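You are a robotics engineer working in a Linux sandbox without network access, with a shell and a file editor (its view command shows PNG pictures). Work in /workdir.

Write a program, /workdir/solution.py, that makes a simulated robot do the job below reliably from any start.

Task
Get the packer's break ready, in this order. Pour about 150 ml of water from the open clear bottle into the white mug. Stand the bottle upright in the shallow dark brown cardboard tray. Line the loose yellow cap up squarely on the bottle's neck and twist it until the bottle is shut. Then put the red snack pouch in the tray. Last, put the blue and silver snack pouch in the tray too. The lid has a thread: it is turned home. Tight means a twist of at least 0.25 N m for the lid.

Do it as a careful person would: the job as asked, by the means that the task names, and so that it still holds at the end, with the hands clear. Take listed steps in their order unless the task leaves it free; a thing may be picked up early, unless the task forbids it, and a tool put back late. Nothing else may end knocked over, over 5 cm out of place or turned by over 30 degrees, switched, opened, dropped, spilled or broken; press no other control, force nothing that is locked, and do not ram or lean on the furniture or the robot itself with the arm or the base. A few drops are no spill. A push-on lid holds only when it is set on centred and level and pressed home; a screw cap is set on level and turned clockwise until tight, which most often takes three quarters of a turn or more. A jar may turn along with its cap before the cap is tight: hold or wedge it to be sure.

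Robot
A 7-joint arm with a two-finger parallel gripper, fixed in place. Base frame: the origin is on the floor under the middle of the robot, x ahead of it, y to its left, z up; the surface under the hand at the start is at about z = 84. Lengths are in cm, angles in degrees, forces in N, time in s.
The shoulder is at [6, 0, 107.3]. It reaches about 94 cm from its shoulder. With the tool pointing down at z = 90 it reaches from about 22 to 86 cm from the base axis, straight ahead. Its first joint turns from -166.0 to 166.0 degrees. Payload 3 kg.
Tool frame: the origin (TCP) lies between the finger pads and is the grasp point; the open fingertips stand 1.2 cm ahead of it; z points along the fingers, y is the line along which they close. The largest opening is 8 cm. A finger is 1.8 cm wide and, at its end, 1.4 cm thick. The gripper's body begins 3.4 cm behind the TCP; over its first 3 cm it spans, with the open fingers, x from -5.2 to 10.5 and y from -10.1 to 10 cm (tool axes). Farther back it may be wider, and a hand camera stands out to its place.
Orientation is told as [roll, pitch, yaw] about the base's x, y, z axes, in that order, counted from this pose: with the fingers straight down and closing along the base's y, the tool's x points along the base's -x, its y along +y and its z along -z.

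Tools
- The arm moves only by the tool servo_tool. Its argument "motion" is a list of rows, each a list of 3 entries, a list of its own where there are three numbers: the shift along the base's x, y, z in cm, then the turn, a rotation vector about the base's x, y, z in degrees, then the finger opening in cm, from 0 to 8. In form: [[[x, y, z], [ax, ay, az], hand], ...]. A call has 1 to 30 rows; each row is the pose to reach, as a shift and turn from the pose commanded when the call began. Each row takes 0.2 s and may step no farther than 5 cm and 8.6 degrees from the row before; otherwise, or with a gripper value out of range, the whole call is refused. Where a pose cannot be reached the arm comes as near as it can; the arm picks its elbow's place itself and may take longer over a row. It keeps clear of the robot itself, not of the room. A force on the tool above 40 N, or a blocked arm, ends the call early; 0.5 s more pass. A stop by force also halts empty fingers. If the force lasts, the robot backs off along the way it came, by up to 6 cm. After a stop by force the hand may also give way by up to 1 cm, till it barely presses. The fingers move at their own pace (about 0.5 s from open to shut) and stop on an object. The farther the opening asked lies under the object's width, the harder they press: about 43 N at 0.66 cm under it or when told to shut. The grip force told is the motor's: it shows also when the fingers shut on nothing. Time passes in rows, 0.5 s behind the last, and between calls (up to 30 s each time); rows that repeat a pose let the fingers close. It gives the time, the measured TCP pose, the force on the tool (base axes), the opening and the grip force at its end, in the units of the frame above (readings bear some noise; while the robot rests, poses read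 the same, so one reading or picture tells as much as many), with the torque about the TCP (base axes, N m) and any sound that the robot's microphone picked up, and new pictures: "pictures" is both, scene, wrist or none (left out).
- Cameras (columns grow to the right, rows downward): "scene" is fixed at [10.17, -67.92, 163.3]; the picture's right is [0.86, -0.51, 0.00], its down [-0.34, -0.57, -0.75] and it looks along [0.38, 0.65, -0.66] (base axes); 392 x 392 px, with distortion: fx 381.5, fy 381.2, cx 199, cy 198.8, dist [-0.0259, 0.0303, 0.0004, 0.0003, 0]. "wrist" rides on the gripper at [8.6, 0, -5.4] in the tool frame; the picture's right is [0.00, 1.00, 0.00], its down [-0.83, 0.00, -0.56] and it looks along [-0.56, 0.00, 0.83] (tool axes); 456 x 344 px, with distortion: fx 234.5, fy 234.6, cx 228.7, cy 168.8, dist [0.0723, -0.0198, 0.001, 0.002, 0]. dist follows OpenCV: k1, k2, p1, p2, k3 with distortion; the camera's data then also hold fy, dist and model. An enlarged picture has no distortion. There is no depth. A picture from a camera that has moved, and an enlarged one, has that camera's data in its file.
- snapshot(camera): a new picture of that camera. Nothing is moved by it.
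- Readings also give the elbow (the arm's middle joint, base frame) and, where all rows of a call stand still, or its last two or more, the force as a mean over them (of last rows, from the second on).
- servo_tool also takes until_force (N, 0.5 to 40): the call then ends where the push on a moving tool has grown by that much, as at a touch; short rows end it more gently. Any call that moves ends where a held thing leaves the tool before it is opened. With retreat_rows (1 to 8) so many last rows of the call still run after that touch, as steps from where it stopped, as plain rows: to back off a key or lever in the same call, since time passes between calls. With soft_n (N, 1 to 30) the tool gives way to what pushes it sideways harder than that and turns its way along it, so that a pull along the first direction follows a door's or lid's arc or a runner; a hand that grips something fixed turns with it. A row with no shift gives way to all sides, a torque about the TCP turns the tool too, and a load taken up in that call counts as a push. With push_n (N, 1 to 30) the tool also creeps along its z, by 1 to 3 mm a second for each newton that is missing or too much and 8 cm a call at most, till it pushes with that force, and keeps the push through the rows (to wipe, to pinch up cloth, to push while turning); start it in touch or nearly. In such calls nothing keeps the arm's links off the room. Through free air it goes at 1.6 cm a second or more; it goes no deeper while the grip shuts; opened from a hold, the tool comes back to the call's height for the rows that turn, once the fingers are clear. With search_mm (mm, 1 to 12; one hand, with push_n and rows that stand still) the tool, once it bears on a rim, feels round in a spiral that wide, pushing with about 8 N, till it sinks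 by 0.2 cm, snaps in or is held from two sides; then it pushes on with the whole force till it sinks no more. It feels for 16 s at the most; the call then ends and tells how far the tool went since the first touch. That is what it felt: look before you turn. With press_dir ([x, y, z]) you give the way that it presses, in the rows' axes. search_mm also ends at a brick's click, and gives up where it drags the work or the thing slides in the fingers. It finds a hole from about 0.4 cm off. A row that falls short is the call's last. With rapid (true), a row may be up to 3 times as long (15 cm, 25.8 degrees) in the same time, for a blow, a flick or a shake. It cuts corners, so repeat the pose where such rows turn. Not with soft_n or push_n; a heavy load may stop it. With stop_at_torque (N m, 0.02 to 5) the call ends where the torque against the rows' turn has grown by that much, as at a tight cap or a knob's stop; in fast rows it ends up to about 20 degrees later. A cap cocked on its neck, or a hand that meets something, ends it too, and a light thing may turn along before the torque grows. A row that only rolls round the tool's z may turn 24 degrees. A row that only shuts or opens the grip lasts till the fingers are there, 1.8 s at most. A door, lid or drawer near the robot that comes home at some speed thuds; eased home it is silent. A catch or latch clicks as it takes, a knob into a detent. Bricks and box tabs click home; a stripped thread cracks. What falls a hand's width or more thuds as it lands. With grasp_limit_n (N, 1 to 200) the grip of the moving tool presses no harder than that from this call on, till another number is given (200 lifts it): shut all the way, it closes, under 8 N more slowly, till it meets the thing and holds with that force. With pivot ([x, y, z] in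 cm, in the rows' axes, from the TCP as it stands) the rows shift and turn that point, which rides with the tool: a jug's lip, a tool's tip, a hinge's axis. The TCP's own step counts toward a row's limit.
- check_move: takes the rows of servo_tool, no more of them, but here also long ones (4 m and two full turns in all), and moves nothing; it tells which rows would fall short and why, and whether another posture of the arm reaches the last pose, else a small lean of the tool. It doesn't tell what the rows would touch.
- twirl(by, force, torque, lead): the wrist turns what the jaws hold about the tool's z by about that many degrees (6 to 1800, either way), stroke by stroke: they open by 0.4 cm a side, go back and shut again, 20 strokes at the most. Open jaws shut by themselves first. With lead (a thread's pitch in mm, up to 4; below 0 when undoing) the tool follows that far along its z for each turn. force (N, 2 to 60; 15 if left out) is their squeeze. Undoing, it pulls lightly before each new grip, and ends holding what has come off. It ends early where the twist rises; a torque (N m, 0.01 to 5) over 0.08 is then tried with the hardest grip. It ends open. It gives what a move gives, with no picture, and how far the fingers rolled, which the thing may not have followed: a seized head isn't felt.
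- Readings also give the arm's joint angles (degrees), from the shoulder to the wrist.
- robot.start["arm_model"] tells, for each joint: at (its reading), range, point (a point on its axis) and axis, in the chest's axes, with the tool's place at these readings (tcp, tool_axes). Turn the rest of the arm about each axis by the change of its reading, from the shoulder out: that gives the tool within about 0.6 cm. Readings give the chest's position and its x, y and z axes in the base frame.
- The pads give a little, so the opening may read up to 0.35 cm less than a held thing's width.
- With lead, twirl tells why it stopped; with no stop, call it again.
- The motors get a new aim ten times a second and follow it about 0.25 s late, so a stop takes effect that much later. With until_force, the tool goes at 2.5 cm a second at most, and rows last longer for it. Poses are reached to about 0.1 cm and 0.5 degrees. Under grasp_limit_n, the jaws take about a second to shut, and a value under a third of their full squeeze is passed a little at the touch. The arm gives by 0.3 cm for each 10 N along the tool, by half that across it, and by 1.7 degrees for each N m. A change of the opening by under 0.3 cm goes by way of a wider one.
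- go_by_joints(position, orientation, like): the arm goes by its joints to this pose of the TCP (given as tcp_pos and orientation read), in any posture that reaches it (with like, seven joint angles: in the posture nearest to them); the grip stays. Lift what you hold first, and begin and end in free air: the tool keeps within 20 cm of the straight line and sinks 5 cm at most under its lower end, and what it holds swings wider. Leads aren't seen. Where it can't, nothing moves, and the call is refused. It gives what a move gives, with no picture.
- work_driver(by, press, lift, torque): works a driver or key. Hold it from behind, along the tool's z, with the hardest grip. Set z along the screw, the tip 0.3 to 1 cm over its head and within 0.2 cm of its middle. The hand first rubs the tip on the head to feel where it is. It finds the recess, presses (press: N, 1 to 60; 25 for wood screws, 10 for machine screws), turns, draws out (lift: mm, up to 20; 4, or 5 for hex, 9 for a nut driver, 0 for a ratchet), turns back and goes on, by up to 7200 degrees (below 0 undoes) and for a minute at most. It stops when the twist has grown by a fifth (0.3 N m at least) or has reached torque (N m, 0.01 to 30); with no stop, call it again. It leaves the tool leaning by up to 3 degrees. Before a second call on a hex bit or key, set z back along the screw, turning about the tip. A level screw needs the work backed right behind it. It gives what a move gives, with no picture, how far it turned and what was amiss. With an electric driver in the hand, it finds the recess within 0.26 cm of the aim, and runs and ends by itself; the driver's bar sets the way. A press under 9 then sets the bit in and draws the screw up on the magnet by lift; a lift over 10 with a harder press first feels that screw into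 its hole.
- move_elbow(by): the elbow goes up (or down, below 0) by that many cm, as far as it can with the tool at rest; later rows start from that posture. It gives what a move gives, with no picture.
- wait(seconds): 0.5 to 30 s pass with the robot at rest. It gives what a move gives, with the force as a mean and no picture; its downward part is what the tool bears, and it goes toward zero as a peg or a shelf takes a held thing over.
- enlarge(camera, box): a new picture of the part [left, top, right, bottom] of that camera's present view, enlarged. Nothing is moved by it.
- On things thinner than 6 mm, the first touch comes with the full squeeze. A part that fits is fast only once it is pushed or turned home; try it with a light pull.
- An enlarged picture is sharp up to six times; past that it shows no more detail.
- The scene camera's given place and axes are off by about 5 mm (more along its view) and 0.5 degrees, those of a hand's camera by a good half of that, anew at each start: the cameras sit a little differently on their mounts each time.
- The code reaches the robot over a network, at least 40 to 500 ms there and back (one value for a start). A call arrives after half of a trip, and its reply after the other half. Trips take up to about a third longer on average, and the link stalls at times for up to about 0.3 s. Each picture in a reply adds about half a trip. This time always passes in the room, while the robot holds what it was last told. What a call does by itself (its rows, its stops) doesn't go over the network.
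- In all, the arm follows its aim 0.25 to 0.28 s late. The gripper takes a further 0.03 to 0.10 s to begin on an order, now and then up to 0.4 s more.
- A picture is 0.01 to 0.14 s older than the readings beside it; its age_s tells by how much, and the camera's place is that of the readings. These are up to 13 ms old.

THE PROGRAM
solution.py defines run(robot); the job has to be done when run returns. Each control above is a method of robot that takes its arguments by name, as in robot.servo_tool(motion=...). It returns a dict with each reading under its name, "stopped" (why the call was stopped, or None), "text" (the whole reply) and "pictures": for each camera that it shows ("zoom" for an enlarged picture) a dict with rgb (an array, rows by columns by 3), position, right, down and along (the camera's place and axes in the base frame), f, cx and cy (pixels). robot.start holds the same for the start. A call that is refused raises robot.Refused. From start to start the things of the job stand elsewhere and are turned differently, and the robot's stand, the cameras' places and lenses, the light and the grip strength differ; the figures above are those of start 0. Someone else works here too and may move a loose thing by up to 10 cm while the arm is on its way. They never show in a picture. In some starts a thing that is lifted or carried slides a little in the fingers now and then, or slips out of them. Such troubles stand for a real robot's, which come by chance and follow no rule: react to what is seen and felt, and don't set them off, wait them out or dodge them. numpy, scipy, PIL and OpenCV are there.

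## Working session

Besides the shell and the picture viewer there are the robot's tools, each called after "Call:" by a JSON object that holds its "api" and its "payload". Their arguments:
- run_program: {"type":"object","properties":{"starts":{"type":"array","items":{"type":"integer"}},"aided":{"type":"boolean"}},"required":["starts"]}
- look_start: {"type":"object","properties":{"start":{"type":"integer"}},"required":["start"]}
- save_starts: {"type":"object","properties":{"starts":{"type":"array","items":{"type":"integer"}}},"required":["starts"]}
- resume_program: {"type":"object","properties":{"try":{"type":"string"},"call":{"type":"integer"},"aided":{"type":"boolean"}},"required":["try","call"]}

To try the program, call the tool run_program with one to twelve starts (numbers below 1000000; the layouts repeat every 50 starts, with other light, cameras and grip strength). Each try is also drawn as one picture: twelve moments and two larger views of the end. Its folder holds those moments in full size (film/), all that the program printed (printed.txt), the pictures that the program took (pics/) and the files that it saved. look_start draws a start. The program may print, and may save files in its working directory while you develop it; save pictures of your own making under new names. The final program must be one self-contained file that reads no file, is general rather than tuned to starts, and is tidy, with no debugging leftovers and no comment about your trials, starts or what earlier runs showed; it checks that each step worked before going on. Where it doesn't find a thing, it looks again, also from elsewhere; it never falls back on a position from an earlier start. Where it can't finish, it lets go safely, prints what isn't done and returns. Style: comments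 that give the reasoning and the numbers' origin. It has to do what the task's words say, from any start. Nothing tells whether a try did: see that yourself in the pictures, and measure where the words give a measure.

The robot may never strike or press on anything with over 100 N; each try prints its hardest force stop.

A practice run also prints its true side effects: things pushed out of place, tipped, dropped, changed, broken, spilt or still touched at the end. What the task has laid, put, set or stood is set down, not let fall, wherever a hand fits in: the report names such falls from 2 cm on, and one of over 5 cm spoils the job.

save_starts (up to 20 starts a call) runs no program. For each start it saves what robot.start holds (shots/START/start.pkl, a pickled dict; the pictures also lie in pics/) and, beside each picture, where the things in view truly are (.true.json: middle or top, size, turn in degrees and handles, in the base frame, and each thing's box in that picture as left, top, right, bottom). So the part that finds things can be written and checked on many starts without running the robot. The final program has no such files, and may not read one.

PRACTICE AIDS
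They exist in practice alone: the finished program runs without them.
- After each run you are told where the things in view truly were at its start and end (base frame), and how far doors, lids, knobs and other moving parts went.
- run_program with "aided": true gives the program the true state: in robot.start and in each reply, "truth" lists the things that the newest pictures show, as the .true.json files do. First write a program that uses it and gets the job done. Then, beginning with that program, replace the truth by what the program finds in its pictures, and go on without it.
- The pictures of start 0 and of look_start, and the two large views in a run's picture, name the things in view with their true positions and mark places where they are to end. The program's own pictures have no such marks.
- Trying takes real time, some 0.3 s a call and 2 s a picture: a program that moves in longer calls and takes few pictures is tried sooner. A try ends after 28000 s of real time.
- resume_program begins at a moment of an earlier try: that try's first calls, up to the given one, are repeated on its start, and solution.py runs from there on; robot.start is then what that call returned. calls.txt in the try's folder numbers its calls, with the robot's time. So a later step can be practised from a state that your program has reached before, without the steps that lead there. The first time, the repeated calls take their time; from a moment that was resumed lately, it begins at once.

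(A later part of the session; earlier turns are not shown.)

```bash
cd /workdir; cat src/p6_job.py
```

```text
# ------------------------------------------------------------------ the job

WATER = 150.0           # ml, from the task
ML_PER_NEWTON = 1000 / 9.81
# Tipped by 78.5 degrees, the bottle keeps 4.1 N of itself and water; each further degree lets 21 ml go.
BRIM_TIP, BRIM_WEIGHT, ML_PER_DEGREE = 78.5, 4.1, 21.0
THREAD = 250            # degrees that the cap runs freely
PITCH = 0.45            # and the cm by which it sinks in a full turn
# A stroke stops exactly at the twist that it is given. The first tries for plenty; if the bottle
# slips before that, the others settle for the task's 0.25 N m and a margin for the twist at rest.
TWISTS = (0.33, 0.3, 0.28, 0.28)
CRAMPED = 20            # a cost of stowing the pouches at which the bottle had better make room
STIFFNESS = 25.0        # N per cm by which the arm gives, pressing down


class Job(Worker):
    """The steps of the task. Each may be run again after a Trouble, and then goes on from where things are."""

    def __init__(self, robot):
        super().__init__(robot)
        self.full_weight = None
        self.turned = 0

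    def find_things(self):
        self.survey([name for name in LOOKS if name not in self.room.places])

    def pour_water(self):
        """Pour by weight, in shrinking helpings, since what is too much cannot be taken back."""
        self.take('bottle', BOTTLE_HOLDS)
        yaw, side = self.go_over('mug', lambda mug: pour_options(self.load, mug)).details
        self.check_hold(3 * UP)
        tip = 0.1

        def tip_to(goal, swing):
            nonlocal tip
            angles, tip = np.linspace(tip, goal, int(abs(goal - tip) / swing) + 2), goal
            self.travel([pouring_pose(self.load, self.room.places['mug'], yaw, side * angle) for angle in angles])

        tip_to(55, 4)
        weight = self.arm.weigh(25)
        self.full_weight = self.full_weight or weight
        brim = BRIM_TIP + (BRIM_WEIGHT - weight) * ML_PER_NEWTON / ML_PER_DEGREE
        tip_to(np.clip(brim, 58, 90), 2)
        for share in (0.6, 0.8, 0.9, 1, 1, 1, 1, 1):
            missing = WATER - (self.full_weight - weight) * ML_PER_NEWTON
            if missing < 7:                 # as fine as the weighing
                break
            tip_to(min(tip + share * missing / ML_PER_DEGREE, 100), 0.3)
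            self.arm.weigh(6)               # the stream dies down
            weight = self.arm.weigh(20)
        tip_to(0.1, 4)
        if missing >= 7:
            raise Trouble(f'{missing:.0f} ml of the water are still missing')

    def corner_costs(self):
        """For each corner of the tray, how hard a bottle in it makes the rest of the job."""
        room = self.room.supposing(cap=None)
        stowage, costs = Stowage(room, ['red', 'blue']), {}
        for corner in CORNERS:
            then = room.supposing(bottle=corner_place(room.places['tray'], corner, 0))
            screwing = then.plans(screw_options(CAP_HOLD, then.places['bottle']), ignore=['bottle'])
            costs[corner] = screwing[0].cost + min(stowage.least_cost(then), CRAMPED) / 3 if screwing else NO_WAY
        return costs

    def spot_in_tray(self, name):
        """[x, y] of a thing in the tray's own axes."""
        tray = self.room.places['tray']
        return ((placed(np.array([[0, 0, 5]]), self.room.places[name])[0] - tray[:3]) @ axes_of(tray))[:2]

    def in_tray(self, name):
        return (abs(self.spot_in_tray(name)) < TRAY_HALF).all()

    def confirm_in_tray(self, name):
        self.inspect(name)
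        self.inspect('tray')
        if not self.in_tray(name):
            raise Trouble(f'the {name} is beside the tray')

    def stand_bottle(self):
        """Stand the bottle in a corner of the tray, whose walls will keep it from turning with the cap."""
        if not self.load:
            self.take('bottle', BOTTLE_HOLDS)
        plan = self.go_over('tray', lambda tray: stand_options(self.load, tray, self.corner_costs()))
        (corner, yaw), tray = plan.details, self.room.places['tray']
        self.travel(plan.way[1:2], rest=2)
        self.check_hold(3 * UP)
        self.travel(way_down(self.load, corner_place(tray, corner, 1.5, yaw))[2:3], step=2)
        if abs(self.set_down(10, step=0.5) - BENCH - TRAY_CARD) > 2.2:
            raise Trouble('the bottle did not come down on the floor of the tray')
        place = corner_place(tray, corner, 0.1)
        self.check(self.arm.shift(0.4 * UP))
        self.check(self.arm.shift((place[:3] - self.load_foot()) * [1, 1, 0], step=0.3))
        self.set_down(1.2, step=0.1)
        self.release(place)
        self.confirm_in_tray('bottle')

    def look_at_neck(self, pose):
        self.travel([pose], step=1.5, rest=2)
        if not self.still_there('cap' if self.capped() else 'bottle'):
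            raise Trouble("the bottle's top is not where it was")

    def touch_neck(self, yaw, offset, heights):
        """Set the cap down this far [ahead, aside] of the neck's middle. Returns how deep it gets."""
        neck = on_neck(self.room.places['bottle'][:3] + turn(2, yaw) @ [*offset, 0], yaw)
        for height in heights:              # each move takes up what the last has missed
            self.travel(way_to(self.load, neck, [(0, height)]), step=1.5)
        return neck[2] - 0.05 - self.set_down(heights[-1] + 1.5, step=0.1)

    def seat_cap(self, yaw, beside):
        """Centred, the cap sinks by 6.5 mm before it meets the thread. 1.5 mm off, it stays on the rim.

        So it is tried at one spot after another: rubbing it about would drag the bottle along.
        """
        # The camera errs more ahead than aside.
        spots = sorted(0.13 * np.array(list(product(range(-3, 4), (0, 1, -1)))), key=lambda s: length(s * [1, 1.6]))
        for _ in range(4):
            # The cap may have slid in the fingers. A touch well off the middle tells its height,
            # and only with that known can one picture tell the rest.
            risen = self.touch_neck(yaw, (0, 0.7), [2])
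            self.load = self.load._replace(foot=self.load.foot + risen * UP @ self.arm.axes)
            self.check(self.arm.shift(1.5 * UP))
            self.look_at_neck(beside)
            self.check_hold(heading(yaw))
            for number, spot in enumerate(spots):
                depth = self.touch_neck(yaw, spot, [0.8, 0.35] if number else [1.5, 0.8, 0.35])
                if 0.28 < depth < 1:
                    self.turned = 0
                    return
                if abs(depth) > 0.15:       # neither rim nor thread: it has slid again
                    break
        raise Trouble('the cap does not go over the neck')

    def grip_cap(self, pose):
        self.travel([pose], step=1.5)
        self.check(self.arm.grip(0, grasp_limit_n=SQUEEZE['cap']))
        if self.arm.width < 1.8 * CAP_RADIUS:
            raise Trouble('the fingers have missed the cap')

    def regrip_cap(self, yaw):
        self.look_at_neck(hand_at(CAP_HOLD, place_at(self.room.places['cap'], yaw)))
        self.grip_cap(hand_at(CAP_HOLD, place_at(self.room.places['cap'], yaw)))

    def press(self, force):
        for _ in range(4):
            if abs(self.arm.force[2] - force) > 1.5:
                self.check(self.arm.shift((self.arm.force[2] - force) / STIFFNESS * UP, step=0.2, rest=2))

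    def turn_cap(self, pivot, axis, degrees, twist, **options):
        """Turn clockwise about the bottle's axis and sink with the thread. True if the twist is reached."""
        arm = self.arm
        turns = [(turn_by(-angle * axis), PITCH * angle / 360) for angle in np.linspace(0, degrees, 8)[1:]]
        way = [(pivot + matrix @ (arm.tcp - pivot) - sink * axis, matrix @ arm.axes) for matrix, sink in turns]
        if arm.move(way, stop_at_torque=twist, **options):
            return False
        self.check('torque' in arm.stopped)
        return True

    def tighten(self, stroke, twist):
        """A stroke with the bottle wedged. True if the twist is reached.

        Flat on the card, the bottle slips at 0.0075 N m for each N of press. Leant by 2.5 degrees
        it stands on its edge and tries to roll, at right angles to the lean. That is aimed
        into the corner, where it jams and bears twice as much.
        """
        arm, tray, cap = self.arm, self.room.places['tray'], self.room.places['cap'][:3]
        corner = np.sign(self.spot_in_tray('bottle'))
        foot = corner_place(tray, corner, 0)[:3]
        lean = turn(2, tray[3] - 65) @ [*corner, 0] / np.sqrt(2)
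        tilt = turn_by(2.5 * np.cross(UP, lean))
        upright, leant = (foot + (cap[2] - foot[2]) * axis for axis in (UP, tilt @ UP))
        self.travel([(leant + tilt @ (arm.tcp - cap), tilt @ arm.axes)], step=0.25)
        self.press(min(1.1 * arm.squeeze, 29))      # more would slide the pads down, or stop the arm
        tight = self.turn_cap(leant, tilt @ UP, min(stroke, 70), twist - min(arm.mean_twist(), 0.1), swing=2.6)
        arm.move([(upright + tilt.T @ (arm.tcp - leant) + arm.force / STIFFNESS, tilt.T @ arm.axes)], step=0.4)
        cap[:2] = upright[:2]
        return tight

    def screw_cap(self):
        """Put the cap on and turn it home, stroke by stroke."""
        if not self.capped():
            self.take('cap', [(0, CAP_HOLD)])
        options = screw_options(self.load or CAP_HOLD, self.room.places['bottle'])
        plan = self.go(self.room.plans(options, ignore=['bottle', 'cap']))
        if not plan:
            raise Trouble("no clear way to the bottle's neck")
        yaw, stroke = plan.details
        self.look_at_neck(plan.way[0])
        if self.load:
            self.seat_cap(yaw, plan.way[1])
            self.room.places['cap'], self.load = place_at(self.load_foot()), None
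        else:
            self.travel(way_in(CAP_HOLD, self.room.places['cap'], yaw)[3:4], step=2)
            self.regrip_cap(yaw)
        while self.turned < THREAD:
            degrees, cap = min(stroke, THREAD - self.turned), self.room.places['cap']
            self.press(8)
            if self.turn_cap(cap[:3], UP, degrees, TWISTS[0]):
                raise Trouble('the cap jams on the neck')
            self.turned += degrees
            cap[2] -= PITCH * degrees / 360
            self.arm.shift(self.arm.force / STIFFNESS)
            self.arm.grip(5)
            self.regrip_cap(yaw)
        for twist in TWISTS:
            self.press(5)
            tight = self.tighten(stroke, twist)
            self.arm.grip(5)
            if tight:
                break
            self.regrip_cap(yaw)
        else:
            raise Trouble('the cap does not get tight')
        self.travel(plan.way[2::-2], step=2)
        self.arm.grip(8)
        self.confirm_in_tray('cap')
        if not self.capped():
            raise Trouble('the cap is not on the bottle')

    def make_room(self, stowage):
        """Where the shut bottle bars the pouches' way in, carry it by its cap to another spot in the tray."""
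        room, tray, cap = self.room, self.room.places['tray'], self.room.places['cap']
        cost, _ = next(stowage.workable(room), (np.inf, None))
        if cost < CRAMPED:
            return
        places = [corner_place(tray, spot, 0.4) for spot in product((-1, -0.5, 0, 0.5, 1), (-1, 1))]
        shifts = [(stowage.least_cost(room.supposing(bottle=place, cap=None)), (place - cap)[:3] * [1, 1, 0])
                  for place in places
                  if room.thing_distance(np.linspace(place[:3], room.places['bottle'][:3]) + UP,
                                         ignore=['bottle', 'tray']).min() > BOTTLE_RADIUS]
        plans = room.plans(carry_options(cap, shifts), ignore=['bottle', 'cap'])
        plan = self.go([plan for plan in plans if plan.cost < cost - 3])
        if plan:
            self.look_at_neck(plan.way[1])
            self.grip_cap(plan.way[2])
            self.check(self.arm.shift(0.4 * UP))
            self.check(self.arm.shift(plan.details, step=0.5, rest=3))
            self.arm.shift(-UP, step=0.1, until_force=TOUCH)
            self.arm.grip(8)
            for name in ('cap', 'bottle'):
                room.places[name][:3] += plan.details
            self.travel(plan.way[4:], step=2)
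            self.confirm_in_tray('bottle')

    def stow(self, *names):
        """Stand the first of these pouches in the tray, leaving room for the other."""
        name = names[0]
        self.inspect(name)
        if self.in_tray(name):
            return
        stowage = Stowage(self.room, names)
        self.make_room(stowage)
        plans = stowage.plans(self.room, 8)
        holds = [(plan.cost, plan.details[0]) for plan in plans if plan.cost < plans[0].cost + 3]
        if not holds:
            raise Trouble('no spot in the tray can be reached')
        if not self.grips(name, holds):
            self.take(name, pouch_holds(name))
            self.put_aside(lambda place: min([NO_WAY] + [plan.cost for plan in
                                                         self.room.plans(grip_options(holds[:1], place))]))
            self.inspect(name)
        self.take(name, holds)
        plan = self.go(Stowage(self.room, names, self.load).plans(self.room, 20))
        if not plan:
            raise Trouble('no clear way to a free spot in the tray')
        if not self.still_there('cap'):     # the pouch hides most of the tray
            raise Trouble('the tray or the bottle has been moved')
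        self.travel(plan.way[1:3], step=2.5)
        if self.set_down(10, step=0.4) > BENCH + 3.5:
            raise Trouble('the pouch did not come down on the floor of the tray')
        self.release(*plan.details[1:])
        self.confirm_in_tray(name)

    def attempt(self, step, things):
        """Run a step. After a Trouble, empty the hand, look at its things anew and try again."""
        for tries_left in range(4, -1, -1):
            try:
                step()
                return True
            except (Trouble, self.robot.Refused) as trouble:
                print('Trouble:', trouble)
            with suppress(Trouble, self.robot.Refused):
                self.let_go()
            try:
                for name in things if tries_left else ():
                    self.inspect(name)
            except (Trouble, self.robot.Refused) as trouble:
                print('Trouble:', trouble)
                break
        return False


def run(robot):
    job = Job(robot)
    steps = [('finding the things', job.find_things, []),
             ('pouring the water', job.pour_water, ['mug', 'bottle']),
             ('standing the bottle in the tray', job.stand_bottle, ['tray', 'bottle']),
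             ('shutting the bottle', job.screw_cap, ['tray', 'cap', 'bottle']),
             ('putting the red pouch in the tray', lambda: job.stow('red', 'blue'), ['tray', 'bottle']),
             ('putting the blue pouch in the tray', lambda: job.stow('blue'), ['tray', 'bottle', 'red'])]
    for number, (_, step, things) in enumerate(steps):
        if not job.attempt(step, things):
            print('Not done:', ', '.join(label for label, _, _ in steps[number:]))
            return
    print('The break is ready.')
```

```bash
cd /workdir; cat src/p2_plan.py
```

```text
# ------------------------------------------------------------------ the arm's build
# Lengths and ranges are those of robot.start['arm_model'].

SHOULDER = np.array([6.0, 0.0, 107.3])
UPPER_ARM, FOREARM, HAND = np.array([[8.25, 0, 31.6], [-8.25, 0, 38.4], [-8.8, 0, 20.7]])
JOINT_AXES = (2, 1, 2, 1, 2, 1, 2)
# Narrowed for joint 4, which stretches the arm straight at 27, and for joint 6, which folds
# the hand onto the forearm.
JOINT_LOW, JOINT_HIGH = np.array([[-164, -99, -164, 27, -164, -33, -209], [164, 99, 164, 174, 164, 155, 119]])


def arm_frames(joints):
    """Elbow, wrist, TCP and the axes behind each joint, for any array of postures."""
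    frames = [turn(2, joints[..., 0])]
    for k in range(1, 7):
        frames.append(frames[-1] @ turn(JOINT_AXES[k], joints[..., k]))
    elbow = SHOULDER + frames[2] @ UPPER_ARM
    wrist = elbow + frames[3] @ FOREARM
    return elbow, wrist, wrist + frames[5] @ HAND, frames


def unwound(joints):
    middle = (JOINT_LOW + JOINT_HIGH) / 2
    return (joints - middle + 180) % 360 - 180 + middle


def postures(tcps, axes):
    """Postures that reach these poses, and for each the number of its pose.

    With joint 7 chosen, the wrist's distance gives joint 4, its direction as the hand
    sees it joints 5 and 6, and the turn that is left the three joints of the shoulder.
    """
    q7 = np.arange(JOINT_LOW[6] + 8, JOINT_HIGH[6], 9.0)
    sixth = axes[:, None] @ turn(2, -q7)
    wrist = tcps[:, None] - sixth @ HAND - SHOULDER
    upper, fore = length(UPPER_ARM), length(FOREARM)
    found = []
    with np.errstate(invalid='ignore', divide='ignore'):
        q4 = np.degrees(np.arccos((length(wrist) ** 2 - upper ** 2 - fore ** 2) / (2 * upper * fore))
                        + np.arccos(UPPER_ARM @ FOREARM / (upper * fore)))
        u = UPPER_ARM @ turn(1, q4) + FOREARM
        v = np.einsum('...ji,...j->...i', sixth, wrist)
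        twist = np.degrees(np.arcsin(-v[..., 1] / u[..., 0]))
        for q5 in (twist, 180 - twist):
            q6 = np.degrees(np.arctan2(u[..., 0] * np.cos(np.radians(q5)), u[..., 2])
                            - np.arctan2(v[..., 0], v[..., 2]))
            third = sixth @ turn(1, -q6) @ turn(2, -q5) @ turn(1, -q4)
            for side in (1, -1):
                shoulder = np.degrees([np.arctan2(side * third[..., 1, 2], side * third[..., 0, 2]),
                                       side * np.arccos(third[..., 2, 2]),
                                       np.arctan2(side * third[..., 2, 1], -side * third[..., 2, 0])])
                found.append(np.stack([*shoulder, q4, q5, q6, q7 + 0 * q4], axis=-1))
    joints = unwound(np.concatenate(found, axis=1))
    # Both shoulder branches give the same shape of arm; the one that faces the work is kept.
    inside = ((joints > JOINT_LOW) & (joints < JOINT_HIGH)).all(-1) & (abs(joints[..., 2]) < 110)
    return joints[inside], np.nonzero(inside)[0]


def nudged(joints, tcps, axes):
    """Take postures to nearby poses by the least joint motion, as servo_tool does.

    Returns them with how far each still misses.
    """
    for _ in range(4):
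        elbow, wrist, tcp, frames = arm_frames(joints)
        hinges = np.stack([frame[..., axis] for frame, axis in zip(frames, JOINT_AXES)], axis=1)
        levers = tcp[:, None] - np.stack(np.broadcast_arrays(*[SHOULDER] * 3, elbow, wrist, wrist, tcp), axis=1)
        rates = np.concatenate([np.radians(np.cross(hinges, levers)), hinges], axis=-1)
        miss = np.hstack([tcps - tcp, turn_between(frames[6], axes)])
        change = rates @ np.linalg.solve(np.swapaxes(rates, 1, 2) @ rates + 1e-4 * np.eye(6), miss[..., None])
        joints = joints + np.clip(change[..., 0], -30, 30)
    return joints, length(miss)


def tool_axes(azimuth, lean, roll=180):
    """Fingers that lean from straight down toward an azimuth and close along a level line.

    At roll 180 the camera is on the upper side.
    """
    return turn(2, azimuth) @ turn(1, -np.asarray(lean)) @ turn(2, roll) @ FINGERS_DOWN


def waypoints(end):
    """Postures by which to leave or reach one: over it, and all round with the hand leaning alike."""
    _, _, tcp, frames = arm_frames(end)
    inward = (SHOULDER - tcp) * [1, 1, 0] / length(SHOULDER - tcp)
    over = np.array([tcp + rise * (UP + slope * inward) for rise in (4, 9, 15, 24) for slope in (0, 0.5, 1.5)])
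    over, _ = nudged(np.tile(end, (len(over), 1)), over, frames[6])
    # Five joints are strewn at random; the last two then give the hand its lean.
    joints = np.random.default_rng(0).uniform([-160, -60, -110, 55, -160, 0, 0], [160, 70, 110, 155, 160, 0, 0],
                                              (5000, 7))
    up, wanted = arm_frames(joints)[3][4][:, 2], frames[6][2]
    bend = np.arccos((wanted[2] / np.hypot(up[:, 0], up[:, 2])).clip(-1, 1)) * (-1) ** np.arange(len(up))
    joints[:, 5] = np.degrees(np.arctan2(up[:, 0], up[:, 2]) + bend)
    up = arm_frames(joints)[3][5][:, 2]
    joints[:, 6] = np.degrees(np.arctan2(up[:, 1], up[:, 0]) - np.arctan2(wanted[1], wanted[0]))
    joints = unwound(joints)
    reach = arm_frames(joints)[2] - SHOULDER    # kept to the space that the survey has seen
    return np.vstack([over, joints[(reach[:, 0] > -10) & (length(reach) < 80) & (abs(reach[:, 2] - 17) < 17)]])


# ------------------------------------------------------------------ the room

# Upright rounded blocks: [x, y, half length, half width, rounding, bottom, top].
ROBOT_BLOCKS = np.array([[6, 0, 0, 0, 9, 0, 114],           # the arm's base
                         [-15, 17, 0, 0, 3, 0, 150],        # the mast beside it
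                         [-14, 17, 9, 11, 2, 144, 164]])    # and the mast's head
BLOCKS = {
    'bottle': [[0, 0, 0, 0, BOTTLE_RADIUS, 0, 15.5], [0, 0, 0, 0, 2.5, 0, 18], [0, 0, 0, 0, 1.7, 0, 22]],
    'mug': [[0, 0, 0, 0, MUG_RADIUS, 0, MUG_HEIGHT], [5, 0, 2, 0, 0.7, 0, 9]],
    'tray': [[s * 9.8, 0, 0, 6.3, 0.2, 0, TRAY_HEIGHT] for s in (1, -1)]
    + [[0, s * 6.3, 9.8, 0, 0.2, 0, TRAY_HEIGHT] for s in (1, -1)],
    'cap': [[0, 0, 0, 0, CAP_RADIUS, 0, CAP_HEIGHT]],
    'red': [[0.2, 0, 0.7, 0, 2.3, 0, 10], [0, -1.2, 2.2, 0, 1.1, 0, 14.1]],
    'blue': [[-0.2, 0, 0.4, 0, 2.3, 0, 8], [0, -1.2, 2.0, 0, 1.2, 0, 11]]}
# Balls [x, y, z, radius] in tool axes: open fingers, palm, back, camera and plugs, wrist.
HAND_BALLS = np.array(
    [[0, side * y, z, radius] for side in (1, -1) for y, z, radius in ((4.7, 0.3, 1.0), (5.4, -1.9, 1.3))]
    + [[0, y, -5.4, 2.2] for y in np.linspace(-8.2, 8.2, 7)]
    + [[0, y, -7.8, 3.1] for y in np.linspace(-7.2, 7.2, 5)]
    + [[9.6, 0, -6.6, 2.1], [6.8, 0, -7.5, 1.3], [4.6, 0, -8.2, 1.3], [-3.6, 0, -5.8, 2.3], [0, 7, -11, 1.8]]
    + [[0, 0, -13, 4.8], [1.2, -6.8, -14, 2.7], [-1.2, -6.8, -14, 2.7], [0, 0, -19.5, 6], [0, 0, -25.5, 4.8]])
# The things as balls [x, y, z, radius], for when they are carried.
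BALLS = {
    'bottle': [[0, 0, z, BOTTLE_RADIUS] for z in (2.4, 5, 8, 11, 13.5)] + [[0, 0, 17, 2.3], [0, 0, 20, 1.6]],
    'cap': [[0, 0, 1, CAP_RADIUS]],
    'red': [[x, 0, z, 2.25] for x in (-0.6, 0.9) for z in (1.8, 5, 8)] + [[x, -1.2, 12.7, 1.3] for x in (-2, 0, 2)],
    'blue': [[x, 0, z, 2.25] for x in (-0.7, 0.2) for z in (1.8, 5)] + [[x, -1.1, 9.5, 1.4] for x in (-1.8, 0, 1.8)]}
MAP_CORNER, MAP_SIZE = np.array([-60, -120, BENCH]), (190, 240, 70)     # 1 cm cells round the reach

# What the hand holds: its foot and its own axes in tool axes, and the opening that took it.
Load = namedtuple('Load', 'name foot axes width')
# A way for the hand, pose by pose, and the posture in which to begin it.
Plan = namedtuple('Plan', 'cost way details joints')


def hand_body(tcps, axes, load):
    """Centres and radii of the balls that fill the hand and its load, for each pose."""
    balls = HAND_BALLS
    if load:
        carried = np.array(BALLS[load.name])
        balls = np.vstack([balls, np.c_[load.foot + carried[:, :3] @ load.axes.T, carried[:, 3]]])
    return tcps[:, None] + balls[:, :3] @ np.swapaxes(axes, 1, 2), balls[:, 3]


def arm_body(joints):
    """The same for the arm. The forearm is thick at both ends and bows out to one side before the wrist."""
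    elbow, wrist, _, frames = arm_frames(joints)
    along, aside = frames[4][..., 2], frames[4][..., 1]
    centres, radii = zip((elbow, 8), (elbow + 0.3 * (SHOULDER - elbow), 8), (wrist - 1.5 * aside, 6),
                         (wrist + 7 * aside, 5.5), (wrist - 10 * along + 6 * aside, 4.5),
                         (wrist - 20 * along, 6), (wrist - 29 * along, 6.5))
    return np.stack(centres, axis=1), np.array(radii)


def crowding(gaps):
    """How hemmed in a ball is: near 0 in the open, infinite at a hit.

    A graze is dear but allowed, or a few mm of error could undo what an earlier step counted on.
    """
    return np.where(gaps > -0.3, 3 * np.exp(-gaps.clip(0) / 0.9) + 25 * ramp(gaps, 0.25, -0.3), np.inf)


def block_distance(points, blocks):
    blocks = np.asarray(blocks, float)
    points = points[..., None, :]
    level = length(np.maximum(abs(points[..., :2] - blocks[:, :2]) - blocks[:, 2:4], 0)) - blocks[:, 4]
    upright = np.maximum(blocks[:, 5] - points[..., 2], points[..., 2] - blocks[:, 6])
    return np.where((level > 0) & (upright > 0), np.hypot(level, upright), np.maximum(level, upright)).min(-1)


def stereo_points(left, right):
    """The surface points that two overlapping views both show."""
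    focal, columns, rows = 235.0, 680, 480
    base = right.position - left.position
    x = base / length(base)
    y = np.cross(left.axes[2] + right.axes[2], x)
    y /= length(y)
    # Both are redrawn as from parallel cameras. The matcher is blind in the first columns.
    v, u = np.mgrid[:rows, :columns]
    rays = ((u - columns / 2 - 50)[..., None] * x + (v - rows / 2)[..., None] * y) / focal + np.cross(x, y)
    images, clear = [], []
    for view in (left, right):
        pixels = view.pixels(view.position + rays).astype(np.float32)
        rgb = cv2.remap(view.rgb, pixels, None, cv2.INTER_LINEAR, borderMode=cv2.BORDER_REPLICATE)
        images.append(np.clip(110 * rgb, 0, 255).astype(np.uint8))
        clear.append(cv2.erode(cv2.remap(view.clear, pixels, None, cv2.INTER_NEAREST), np.ones((7, 7))) > 0)
    matcher = cv2.StereoSGBM_create(8, 112, 5, P1=600, P2=3000, disp12MaxDiff=1, preFilterCap=31,
                                    uniquenessRatio=12, speckleWindowSize=80, speckleRange=1,
                                    mode=cv2.STEREO_SGBM_MODE_HH)
    shift = matcher.compute(*images) / 16
    good = (shift > 8) & clear[0] & clear[1][v, np.clip(u - shift, 0, columns - 1).astype(int)]
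    return left.position + rays[good] * focal * length(base) / shift[good, None]


class Room:
    """Where things are, and which postures and ways keep clear of them."""

    def __init__(self):
        self.places = {}                    # of the job's things, but for the one in the hand
        self.clutter, self.mapped = np.full(MAP_SIZE, 99.0), False

    def supposing(self, **places):
        """The room as it would be with things at other places, or, for None, taken away."""
        room = copy.copy(self)
        room.places = {name: place for name, place in {**self.places, **places}.items() if place is not None}
        return room

    def map_clutter(self, views):
        """Distances to whatever else stands on the bench, by stereo along a row of views."""
        votes = np.zeros(MAP_SIZE, np.uint8)
        for pair in zip(views, views[1:]):
            points = stereo_points(*pair)
            points = points[self.thing_distance(points) > 3]
            cells = np.round(points - MAP_CORNER).astype(int)
            hit = np.zeros_like(votes)
            hit[tuple(cells[((cells >= 0) & (cells < MAP_SIZE)).all(1)].T)] = 1
            votes += ndimage.maximum_filter(hit, (1, 1, 3))
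        # False matches don't repeat from pair to pair, or only in crumbs. The lowest cells
        # are the bench itself.
        solid = (votes >= 2) & (np.arange(MAP_SIZE[2]) > 3)
        lumps = ndimage.label(solid, np.ones((3, 3, 3)))[0]
        solid &= np.bincount(lumps.ravel())[lumps] > 40
        solid = np.maximum.accumulate(solid[..., ::-1], axis=2)[..., ::-1]
        if solid.any():                     # stereo makes things a good cell too fat
            self.clutter, self.mapped = ndimage.distance_transform_edt(~solid) + 0.2, True

    def thing_distance(self, points, ignore=()):
        distance = np.full(points.shape[:-1], 99.0)
        for name, place in self.places.items():
            if name not in ignore:
                own = (points - place[:3]) @ axes_of(place)
                distance = np.minimum(distance, block_distance(own, BLOCKS[name]))
        return distance

    def gaps(self, centres, radii, ignore=(), off_bench=slice(None)):
        """How far each ball is from anything."""
        distance = np.minimum(self.thing_distance(centres, ignore), block_distance(centres, ROBOT_BLOCKS))
        distance = np.minimum(distance, ndimage.map_coordinates(
            self.clutter, np.moveaxis(centres - MAP_CORNER, -1, 0), order=1, mode='nearest'))
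        distance[:, off_bench] = np.minimum(distance[:, off_bench], centres[:, off_bench, 2] - BENCH + 0.5)
        return distance - radii

    def hand_strain(self, tcps, axes, load=None, ignore=()):
        """Fingers and load may come down to the bench, and a graze by the load does the least harm."""
        own = len(HAND_BALLS)
        strains = crowding(self.gaps(*hand_body(tcps, axes, load), ignore, off_bench=slice(4, own)))
        return strains[:, :own].sum(1) + strains[:, own:].sum(1) / 2

    def arm_strain(self, joints):
        play = np.minimum(joints - JOINT_LOW, JOINT_HIGH - joints)
        near_ends = np.where(play > 2, 3 * np.exp(-play.clip(0) / 10) + 15 * ramp(play, 7, 2), np.inf)
        stretched = 15 * ramp(joints[:, 3], 42, 30)     # at 42 degrees, 6 mm of reach are left
        return near_ends.sum(1) + stretched + crowding(self.gaps(*arm_body(joints))).sum(1)

    def leeway(self, joints, load):
        """How far each ball of hand, load and arm is from anything, for each posture."""
        _, _, tcps, frames = arm_frames(joints)
        return np.c_[self.gaps(*hand_body(tcps, frames[6], load)), self.gaps(*arm_body(joints))]

    def strain(self, joints, **hand):
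        """How uneasy postures are, from what is near and from joints close to their ends."""
        _, _, tcps, frames = arm_frames(joints)
        return self.hand_strain(tcps, frames[6], **hand) + self.arm_strain(joints)

    def follow(self, joints, tcps, axes, **hand):
        """Run postures along their ways. Returns the worst strain and the last postures."""
        worst = np.zeros(len(joints))
        for k in range(tcps.shape[1]):
            before = joints
            joints, miss = nudged(joints, tcps[:, k], axes[:, k])
            worst = np.maximum(worst, self.strain(joints, **hand) + (abs(joints - before).max(1) / 25) ** 4)
            worst[miss > 0.3] = np.inf
        return worst, joints

    def plans(self, options, **hand):
        """Plans for the options (dislike, way, details) that can be run, the easiest first.

        A way is tightest at its end, so postures are chosen there and run backward.
        """
        if not options:
            return []
        dislikes, ways, details = zip(*options)
        tcps, axes = (np.array([way[-1][part] for way in ways]) for part in (0, 1))
        cost = self.hand_strain(tcps, axes, **hand) + dislikes
        free = np.flatnonzero(np.isfinite(cost))
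        joints, choice = postures(tcps[free], axes[free])
        choice = free[choice]
        cost = cost[choice] + self.arm_strain(joints)
        order = np.argsort(cost)[:np.isfinite(cost).sum()]
        keep = [k for number in np.unique(choice[order]) for k in order[choice[order] == number][:9:2]]
        if not keep:
            return []
        joints, choice = joints[keep], choice[keep]
        tcps, axes = (np.array([[pose[part] for pose in ways[k][::-1]] for k in choice]) for part in (0, 1))
        worst, joints = self.follow(joints, tcps, axes, **hand)
        cost = worst + np.array(dislikes)[choice]
        return [Plan(cost[k], ways[choice[k]], details[choice[k]], joints[k])
                for k in np.argsort(cost) if np.isfinite(cost[k])]

    def route(self, start, goal, load):
        """Postures to pass on the way to the goal, or None.

        Each part keeps a hand's breadth from things if it can, or most of what it has at the
        ends, since the arm follows such a way only to a few degrees. The bottle stays upright.
        """
        def room_at(joints):
            """Centimetres or degrees to spare, in all respects."""
            spare = [self.leeway(joints, load), joints - JOINT_LOW, JOINT_HIGH - joints]
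            if load and load.name == 'bottle':
                spare.append(20 - length(righting(arm_frames(joints)[3][6] @ load.axes[:, 2])))
            return np.column_stack(spare)

        def clear(a, b):
            """go_by_joints strays by 20 cm, sinks by 5 at most, and won't turn the tool the long way round."""
            joints = np.linspace(nodes[a], nodes[b], int(abs(nodes[b] - nodes[a]).max() / 2.5) + 2)
            _, _, tcps, (*_, axes) = arm_frames(joints)
            return (length(tcps - np.linspace(tcps[0], tcps[-1], len(tcps))).max() < 17
                    and length(turn_between(axes[:-1], axes[1:])).sum() < 200
                    and tcps[:, 2].min() > tcps[[0, -1], 2].min() - 4 and (room_at(joints) > needed).all())

        candidates = np.vstack([start, goal, waypoints(start), waypoints(goal)])
        spare = room_at(candidates)
        for margin in (6, 3, 1.5):
            needed = np.minimum((spare[:2] - abs(spare[:2]) / 4).min(0), margin)
            nodes = candidates[(spare > needed).all(1)]
            if clear(0, 1):
                return [goal]
            # Short hops are the likeliest to be clear. They are checked only once a path needs them.
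            hops = cdist(nodes, nodes)
            hops = csr_matrix(np.where(hops < 110, 1 + hops ** 2, 0))
            for _ in range(60):
                onward, path = dijkstra(hops, indices=1, return_predecessors=True)[1], [0]
                while onward[path[-1]] >= 0:
                    path.append(onward[path[-1]])
                blocked = [(b, a) for a, b in zip(path, path[1:]) if not clear(a, b)]
                for hop in blocked:
                    hops[hop] = np.inf
                if not blocked:
                    break
            if path[-1] == 1 and not blocked:
                stops = [0]
                while stops[-1] != 1:
                    stops.append(next(node for node in path[::-1] if clear(stops[-1], node)))
                return nodes[stops[1:]]
        return None
```

```bash
cd /workdir; cat src/p1_see.py; cat dev/e_slip4.py; cat dev/xs.py
```

```text
# ------------------------------------------------------------------ pictures

# The wrist camera on the hand, from the robot's data: its place, and its right, down and along.
CAMERA_AT = np.array([8.64, 0.0, -5.39])
CAMERA_AXES = np.array([[0, 1, 0], [-0.8269, 0, -0.5624], [-0.5624, 0, 0.8269]])


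def grey_of(pictures):
    """What grey looks like to a camera: floor, fingers and robot make up its pale pixels."""
    rgb = np.concatenate([picture['rgb'][::3, ::3].reshape(-1, 3) for picture in pictures]).astype(float)
    grey = np.median(rgb[(rgb.min(1) > 0.65 * rgb.max(1)) & (rgb.max(1) > np.median(rgb))], axis=0)
    return grey / grey[1]


def through_lens(picture, seen):
    """Pixels of points that are given in a camera's own axes."""
    depth = np.maximum(seen[..., 2], 0.01)
    x, y = seen[..., 0] / depth, seen[..., 1] / depth
    k1, k2, p1, p2 = picture.get('dist', np.zeros(4))[:4]
    x, y = np.clip(x, -9, 9), np.clip(y, -9, 9)
    r2 = np.minimum(x * x + y * y, 2.5)     # beyond the corners the polynomial would fold back
    gain = 1 + k1 * r2 + k2 * r2 * r2
    u = picture['f'] * (x * gain + 2 * p1 * x * y + p2 * (r2 + 2 * x * x))
    v = picture.get('fy', picture['f']) * (y * gain + 2 * p2 * x * y + p1 * (r2 + 2 * y * y))
    return np.stack([u + picture['cx'], v + picture['cy']], axis=-1) - 0.5     # to pixel centres


def sample(image, pixels):
    """Values between the pixels; NaN outside the picture."""
    return ndimage.map_coordinates(image, [pixels[..., 1], pixels[..., 0]], order=1, cval=np.nan)


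def climb(score, start, steps):
    """The parameters near `start` with the highest score."""
    simplex = np.vstack([start, start + np.diag(steps)])
    return minimize(lambda x: -score(x), start, method='Nelder-Mead',
                    options={'initial_simplex': simplex, 'xatol': 0.002, 'fatol': 1e-4}).x


def camera_seat(pictures):
    """How the wrist camera sits off its stated place: [right, down, along, roll].

    It is off by more than the cap has play on the neck. The open hand's dark pads stay
    put while the bench goes by, so the median picture shows them as a sharp target.
    """
    shade = np.median([np.log(picture['rgb'].mean(-1) + 8) for picture in pictures], axis=0)
    pad = np.array([[0.9, 4, 1.1], [0.9, 4.93, 1.1], [0.9, 4.93, -0.35],
                    [-1.06, 4.93, -0.35], [-1.06, 4, -0.35]])   # its outline, in tool axes
    corners = (np.array([pad, pad[::-1] * [1, -1, 1]]) - CAMERA_AT) @ CAMERA_AXES.T
    along = np.linspace(0.15, 0.85, 8)[:, None, None, None]

    def contrast(seat, image, gap):
        pixels = through_lens(pictures[0], (corners - seat[:3]) @ turn(2, seat[3]))
        edges = np.diff(pixels, axis=1)
        outward = gap * edges[..., ::-1] * [1, -1] / length(edges)[..., None]
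        points = pixels[:, :-1] + along * edges
        return np.nan_to_num(np.tanh(sample(image, points + outward) - sample(image, points - outward))).mean()

    seat = np.zeros(4)
    for gap in (8, 4, 2, 1):                # pixels: from coarse to fine
        image = cv2.GaussianBlur(shade, (0, 0), 0.7 * gap)
        seat = climb(lambda s: contrast(s, image, gap), seat, [0.03 * gap] * 3 + [0.3])
    return seat


class View:
    """A picture, its camera's true pose, and how much each pixel looks like each paint."""

    def __init__(self, picture, grey, seat=np.zeros(4)):
        axes = np.array([picture['right'], picture['down'], picture['along']])
        self.picture = picture
        self.position = picture['position'] + seat[:3] @ axes
        self.axes = turn(2, -seat[3]) @ axes
        # Colours are freed of the camera's cast and scaled so that the wood's red is 1.
        rgb = cv2.GaussianBlur((picture['rgb'] / grey).astype(np.float32), (0, 0), 0.5)
        wood = rgb[..., 0][rgb[..., 0] > 2.5 * rgb[..., 2] + 15]
        self.rgb = rgb / float(np.median(wood) if wood.size > 2000 else 1.5 * rgb.mean())
        self.clear = np.ones(rgb.shape[:2], np.uint8)

        r, g, b = np.moveaxis(self.rgb, -1, 0)
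        value, pale = self.rgb.max(-1), self.rgb.min(-1)
        chroma = value - pale
        saturation = chroma / (value + 0.02)
        hue = np.degrees(np.arctan2(0.866 * (g - b), r - (g + b) / 2))
        # The wood has hue 35 at saturation 0.88 and gets redder where glare pales it.
        # Tint counts from that line: wood 0 +- 2, tray 8, cap and cream 10 to 19, red -27.
        tint = hue - 35.2 - 21 * (saturation - 0.88)
        yellowish = ramp(tint, 3, 9) * ramp(tint, 32, 24)
        # Wood in deep shadow is red too, but darker than 0.35.
        red = ramp(tint, -8, -16) * ramp(tint, -60, -45) * ramp(saturation, 0.35, 0.55) * ramp(value, 0.24, 0.42)
        cream = yellowish * ramp(g - b, 0.14, 0.2) * ramp(saturation, 0.75, 0.6)
        blue = ramp((b - r) / (value + 0.1), 0.1, 0.3) * ramp((g - r) / (value + 0.1), 0.05, 0.15)
        self.paints = {
            'yellow': yellowish * np.minimum(chroma, 0.8) / 0.8,
            'cap': yellowish * np.maximum(ramp(chroma, 0.6, 0.85),
                                          ramp(saturation, 0.55, 0.7) * ramp(value, 0.12, 0.25)),
            'white': np.log(pale + 0.4) * ramp(saturation, 0.45, 0.2).clip(pale < 0.6, 1),
            'shade': np.log(r + 0.05),
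            'grey': ramp(saturation, 0.4, 0.2),
            'card': ramp(saturation, 0.72, 0.52) * ramp(saturation, 0.12, 0.22)
            * ramp(value, 1.15, 0.9) * ramp(tint, 20, 15),
            'red': red,
            'red or cream': cv2.morphologyEx(np.maximum(red, cream), cv2.MORPH_CLOSE, np.ones((3, 3))),
            'blue': blue,
            'blue or silver': np.maximum(blue, ramp(saturation, 0.55, 0.35))}

    def pixels(self, points):
        return through_lens(self.picture, (points - self.position) @ self.axes.T)

    def pixel_size(self, point):
        return length(point - self.position) / self.picture['f']

    def hide(self, points):
        """Leave out what lies behind a convex body, such as a finger or what the hand holds."""
        outline = cv2.convexHull(self.pixels(points).round().astype(np.int32))
        cv2.fillConvexPoly(self.clear, outline, 0)
        for paint in self.paints.values():
            paint[self.clear == 0] = np.nan

    def read(self, paint, points):
        return sample(self.paints[paint], self.pixels(points))


def finger_corners(opening):
    """Two convex bodies, in tool axes, that cover the fingers with 2 mm to spare."""
    finger = np.array([[x, opening / 2 + y, z] for x in (-1.2, 1.2)
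                       for y, z in ((-0.3, 1.3), (1.6, 1.3), (-0.3, -0.6), (0.6, -3.4), (3.0, -3.4))])
    return [finger, finger * [1, -1, 1]]


def outline_of(name):
    """Points, in its own axes, of a convex body that covers a carried thing."""
    if name in POUCH_SLICES:
        return pouch_skin(name, POUCH_SLICES[name][:, 0], 0.5)
    rings = {'bottle': ((3.3, 0), (3.3, 12), (1.4, BOTTLE_HEIGHT)), 'cap': ((1.9, 0), (1.9, CAP_HEIGHT))}
    return np.concatenate([circle(*ring) for ring in rings[name]])


# ------------------------------------------------------------------ finding the things
# Each *_match takes a view, an array of places and a gap in cm. It returns, for each place,
# a row of probes that are near 1 where the picture agrees and NaN where it shows nothing.

def outline_match(view, paint, places, gap, edge, outward, height, bevel=0.0):
    """Paint just inside an upright prism's outline and none just outside.

    Where a wall faces the camera the outline is its foot, elsewhere its top.
    """
    edge, outward = placed(edge, places), placed(outward, places * [0, 0, 0, 1, 1])
    top = ((view.position - edge) * outward).sum(-1) < 0
    edge += top[..., None] * (height * UP - bevel * outward)
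    outward[..., 2] = np.where(top, 0.7, -0.7)
    return view.read(paint, edge - gap * outward) - view.read(paint, edge + gap * outward)


def ridge_match(view, paint, places, gap, radius, height):
    """By how much a level circle has more of a paint than its inner and outer side."""
    inner, on, outer = (view.read(paint, placed(circle(radius + side, height), places))
                        for side in (-gap, 0, gap))
    return on - inner, on - outer


def cap_match(view, places, gap):
    """On the bottle, the ring right under the cap makes its yellow outline longer."""
    over_ring = places[0, 2] - (BENCH + TRAY_CARD + RING_HEIGHT)
    skirt = over_ring if 0 < over_ring < 1.5 else 0
    shape = circle(CAP_RADIUS, count=40), circle(1, count=40)
    colour = outline_match(view, 'cap', places - place_at(skirt * UP), gap, *shape, CAP_HEIGHT + skirt, CAP_BEVEL)
    if length(view.position - places[0, :3]) > 16:
        return colour
    # So close, the hand's shadow drowns the colour in noise, but a step in brightness remains.
    return (colour + np.tanh(4 * abs(outline_match(view, 'shade', places, gap, *shape, CAP_HEIGHT, CAP_BEVEL)))) / 2


def tray_match(view, places, gap):
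    outward = np.repeat(circle(1, count=4), 9, axis=0)
    edge = outward + np.cross(UP, outward) * np.tile(np.linspace(-0.9, 0.9, 9), 4)[:, None]
    return outline_match(view, 'card', places, gap, edge * [*TRAY_HALF, 0], outward, TRAY_HEIGHT)


def bottle_match(view, places, gap):
    """The clear bottle is known by its yellow ring. From close beside it, that is a band 4 mm high."""
    toward = view.position - places[:, :3] - RING_HEIGHT * UP
    if toward[:, 2].mean() > 5:
        return 2 * np.minimum(*ridge_match(view, 'yellow', places, 0.45, RING_RADIUS, RING_HEIGHT))
    places = places.copy()
    places[:, 3] = np.degrees(np.arctan2(toward[:, 1], toward[:, 0]))
    edge = np.repeat(RING_RADIUS * heading([-75, -45, -15, 15, 45, 75]), 2, axis=0) + RING_HEIGHT * UP
    outward = np.array([[0, -1, 0]] * 2 + [UP, -UP] * 4 + [[0, 1, 0]] * 2)
    edge += 0.2 * outward * UP
    return (view.read('cap', placed(edge - min(gap, 0.2) * outward, places))
            - view.read('cap', placed(edge + gap * outward, places)))


def mug_match(view, places, gap):
    """A bright rim round a colourless inside, and a handle, which gives the yaw."""
    rim = np.tanh(sum(ridge_match(view, 'white', places, 0.55, MUG_RADIUS - 0.22, MUG_HEIGHT - 0.1)))
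    inside = view.read('grey', placed(circle(2.5, MUG_HEIGHT), places))
    handle = np.array([[x, 0, 7.5] for x in (5.0, 5.7, 6.4)])
    left, on, right = (view.read('white', placed(handle + [0, y, 0], places)) for y in (-1.3, 0, 1.3))
    return np.hstack([rim * inside, np.tanh(on - np.maximum(left, right))])


def silhouette_match(view, paint, places, gap, name, heights):
    """Paint just inside the outline of some slices of a pouch, and none just outside.

    The outline runs through both sides of each slice and the farthest points in twelve directions.
    """
    skin, count = placed(pouch_skin(name, heights), places), len(heights)
    sight = skin.mean(1) - view.position
    aside = np.cross(sight, axes_of(places)[..., 2])
    across = np.stack([aside, np.cross(aside, sight)], axis=1)
    outward = circle(1, count=12)[:, :2] @ (across / length(across)[..., None])
    rays = skin - view.position
    reach = rays / (rays @ sight[..., None]) @ np.swapaxes(outward, 1, 2)
    sides = reach[..., ::6].reshape(len(places), count, -1, 2)
    sides = sides.argmax(2) + sides.shape[2] * np.arange(count)[:, None]
    edge = np.take_along_axis(skin, np.hstack([reach.argmax(1), sides.reshape(len(places), -1)])[..., None], 1)
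    outward = np.hstack([outward] + [outward[:, ::6]] * count)
    return view.read(paint, edge - gap * outward) - view.read(paint, edge + gap * outward)


def red_match(view, places, gap):
    return np.hstack([silhouette_match(view, 'red or cream', places, gap, 'red', np.linspace(0.3, 13.8, 10)),
                      view.read('red', placed(pouch_skin('red', (1, 7), -0.6)[::2], places))])


def blue_match(view, places, gap):
    """Only its top is blue all over, and glare on the bench looks much like the silver."""
    return np.hstack([silhouette_match(view, 'blue or silver', places, gap, 'blue', np.linspace(0.3, 10.8, 8)),
                      silhouette_match(view, 'blue', places, gap, 'blue', np.linspace(7.4, 10.8, 5)),
                      view.read('blue', placed(pouch_skin('blue', (8, 10), -0.6)[::2], places))])


# How a thing is found. Seen from above, at `height` over its foot, it has `paint` at the
# radii `on` and none at the radii `off`. That gives its place to within `spread`; `match`,
# whose model is good to `gap`, then fits it from so many `yaws` and must reach `enough`.
Looks = namedtuple('Looks', 'paint height on off spread match gap yaws enough')
LOOKS = {
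    'bottle': Looks('yellow', RING_HEIGHT, [1.5], [0.9, 2.1], 0.4, bottle_match, 0.1, 1, 0.33),
    'mug': Looks('white', MUG_HEIGHT, [3.7], [3.0, 4.4], 0.5, mug_match, 0.3, 4, 0.4),
    'tray': Looks('card', 4.0, [2, 4, 6], [13, 15], 4.0, tray_match, 0.3, 2, 0.45),
    'cap': Looks('cap', 0.7, [0.5, 1.2], [2.6], 0.8, cap_match, 0.07, 1, 0.4),
    'red': Looks('red', 5.0, [1, 2, 3], [7], 3.2, red_match, 0.35, 4, 0.36),
    'blue': Looks('blue', 9.0, [0.7, 1.5], [5], 2.4, blue_match, 0.35, 4, 0.42)}


def likely_spots(views, looks, centre, reach, count):
    """The best few [x, y] within reach of centre, from all views laid onto one level plane."""
    cell = 0.25
    span = np.arange(-reach - max(looks.off), reach + max(looks.off), cell)
    plane = centre + np.stack(np.meshgrid(span, span, [looks.height], indexing='ij'), -1)[:, :, 0]
    total, seen = np.zeros((2,) + plane.shape[:2])
    for view in views:
        paint = view.read(looks.paint, plane)
        total += np.nan_to_num(paint)
        seen += np.isfinite(paint)
    size = int(max(looks.off) / cell) + 1
    radius = cell * np.hypot(*np.mgrid[-size:size + 1, -size:size + 1])
    on, off = (sum(abs(radius - r) < 0.7 * cell for r in radii) for radii in (looks.on, looks.off))
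    response = cv2.filter2D(total / np.maximum(seen, min(len(views), 3)), -1, on / on.sum() - off / off.sum())
    peaks = (response == ndimage.maximum_filter(response, size)) & (response > 0.01)
    # Farther off than the arm could ever get, the room has its look-alikes.
    peaks &= (length((plane - centre)[..., :2]) < reach) & (length((plane - SHOULDER)[..., :2]) < 102)
    return plane[peaks][np.argsort(-response[peaks])[:count], :2]


def agreement(views, looks, places, gap=0.0):
    """How well the views agree with each place. Probes keep at least 1.2 pixels from an edge."""
    probes = np.hstack([looks.match(view, places, max(gap, looks.gap, 1.2 * view.pixel_size(places[0, :3])))
                        for view in views])
    # A thing that is mostly out of sight must not win by a few lucky probes.
    least = 0.6 * probes.shape[1] / np.sqrt(len(views))
    return np.nansum(probes, 1) / np.maximum(np.isfinite(probes).sum(1), least)


def fit(views, looks, place):
    """The best place near this one and its score, by a grid that shrinks round the best."""
    shifts = np.linspace(-looks.spread, looks.spread, 9)
    step, swing = looks.spread / 4, 10.0
    turns = swing * np.arange(-4, 5) if looks.yaws > 1 else [0]
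    for _ in range(8):
        places = place + np.stack(np.meshgrid(shifts, shifts, 0, turns, 0), -1).reshape(-1, 5)
        # A lying pouch is turned about its painted part, not about its foot.
        places[:, :3] += looks.height * (axes_of(place) - axes_of(places))[..., 2]
        score = agreement(views, looks, places, step)
        place = places[score.argmax()]
        step, swing = 0.6 * step, 0.6 * swing
        shifts = step * np.arange(-2, 3)
        turns = swing * np.arange(-2, 3) if looks.yaws > 1 else [0]
    return place, score.max()


def locate(views, name, near, reach):
    """The place at which the views show a thing within reach of another place, or None."""
    looks = LOOKS[name]
    floor = near[2] - LYING * bool(near[4])
    found = [(None, looks.enough)]
    for spot in [near[:2], *likely_spots(views, looks, np.array([*near[:2], floor]), reach, 3)]:
        nearest = sorted(views, key=lambda view: length(view.position[:2] - spot))[:5]
        for k, tip in product(range(looks.yaws), (0, 90, -90) if name in POUCH_SLICES else [0]):
            guess = place_at([*spot, floor + LYING * bool(tip)], 90 * k, tip)
            guess[:2] -= looks.height * axes_of(guess)[:2, 2]
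            found.append(fit(nearest, looks, guess))
            if k == tip == 0 and found[-1][1] < looks.enough / 2:       # nothing like it is here
                break
    return max(found, key=itemgetter(1))[0]


def distance_between(name, one, other):
    """How far two places of a thing are apart. A tray's or pouch's ends count too, and are alike."""
    half_length = {'tray': TRAY_HALF[0], 'red': 1.5, 'blue': 1.5}.get(name, 0)
    return length(one[:3] - other[:3]) + half_length * abs(heading(one[3] - other[3])[1])
def inhand(job):
    n=CUR[0]; a=job.arm; c=(np.array(TR[n]['centre'])-a.tcp); az=np.degrees(np.arctan2(a.axes[1,1],a.axes[0,1]))+90; c=c@turn(2,az)
    yaw=(TR[n]['yaw']-az+180)%360-180
    return '%.0f:%s y%d t%d w%.2f f%.0f'%(a.reply['clock'],c.round(1),yaw,TR[n]['tilt'],a.width,a.squeeze)
CUR=[0]
def _run(robot):
    job=Job(robot); job.find_things(); room=job.room; arm=job.arm; home={n:room.places[n].copy() for n in POUCH_SLICES}; job.still_there=lambda n:True
    for kind,name in product(KINDS,('blue','red')):
        CUR[0]=name; SQUEEZE[name]=200
        if TR[name]['centre'][2]<80: continue
        if kind=='top': holds=[h for h in pouch_holds(name) if -(h[1].foot@h[1].axes)[2]>POUCH_WAIST[name]+.1]
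        elif kind=='thin': holds=[(abs(k)/5,hold(name,np.array(dict(red=[.3,0,6.8],blue=[-.3,0,5.5])[name])-.5*heading(s+k),s+k,74,width=4.4)) for s in(0,180) for k in(0,15,-15,30,-30)]
        else: holds=[(l/20,hold(name,np.array(dict(red=[.35,-.2,8.2],blue=[-.3,-.3,6.2])[name]),s,l,width=5.3)) for s,l in((-90,40),(-90,55),(-90,72),(90,82))]
        back=lambda p:length(p[:3]-home[name][:3])+abs((p[3]-home[name][3]+180)%360-180)/30
        try:
            job.inspect(name)
            if TR[name]['tilt']>20: job.take(name,pouch_holds(name)); job.free_spots.append(home[name][:3]); job.put_aside(back); job.inspect(name); log('X restood')
            room.places[name]=tplace(name)
            if not job.grips(name,holds): log('X',name,kind,'none'); continue
            job.take(name,holds); log('X',name,kind,_fmt(job.load),inhand(job))
            for k in range(6):
                spot=(room.places['tray'] if k%2==0 else home[name])[:3]
                job.go(room.plans([(0,way_down(job.load,place_at(spot+5*UP,yaw))[1:],None) for yaw in AZIMUTHS],load=job.load)); log('X   ',inhand(job))
            job.put_aside(back)
        except (Trouble,robot.Refused) as e:
            log('X TROUBLE',str(e)[:40],inhand(job),job.arm.tcp); job.load=None
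            with suppress(Trouble): job.let_go()
            room.places[name]=tplace(name)
KINDS=('seam','thin','top','seam','top')
import sys,glob,re,numpy as np
for f in sorted(glob.glob('/workdir/runs/%s*/log.txt'%sys.argv[1])):
    print('\n==',f.split('/')[-2],end=''); last=None
    for l in open(f):
        m=re.search(r'X (.*?)(\d+):\[(.*?)\] y(\S+) t(\S+) w(\S+) f(\S+)(.*)',l)
        if not m: continue
        v=np.r_[np.array(m.group(3).split(),float),float(m.group(4))/12,float(m.group(5))/12]
        s=re.sub(r'\s+',' ',m.group(0)[2:])
        if m.group(1).strip(): print('\n'+s,end=''); last=v
        elif abs(v-last).max()>.21: print(' >'+s,end=''); last=v
```

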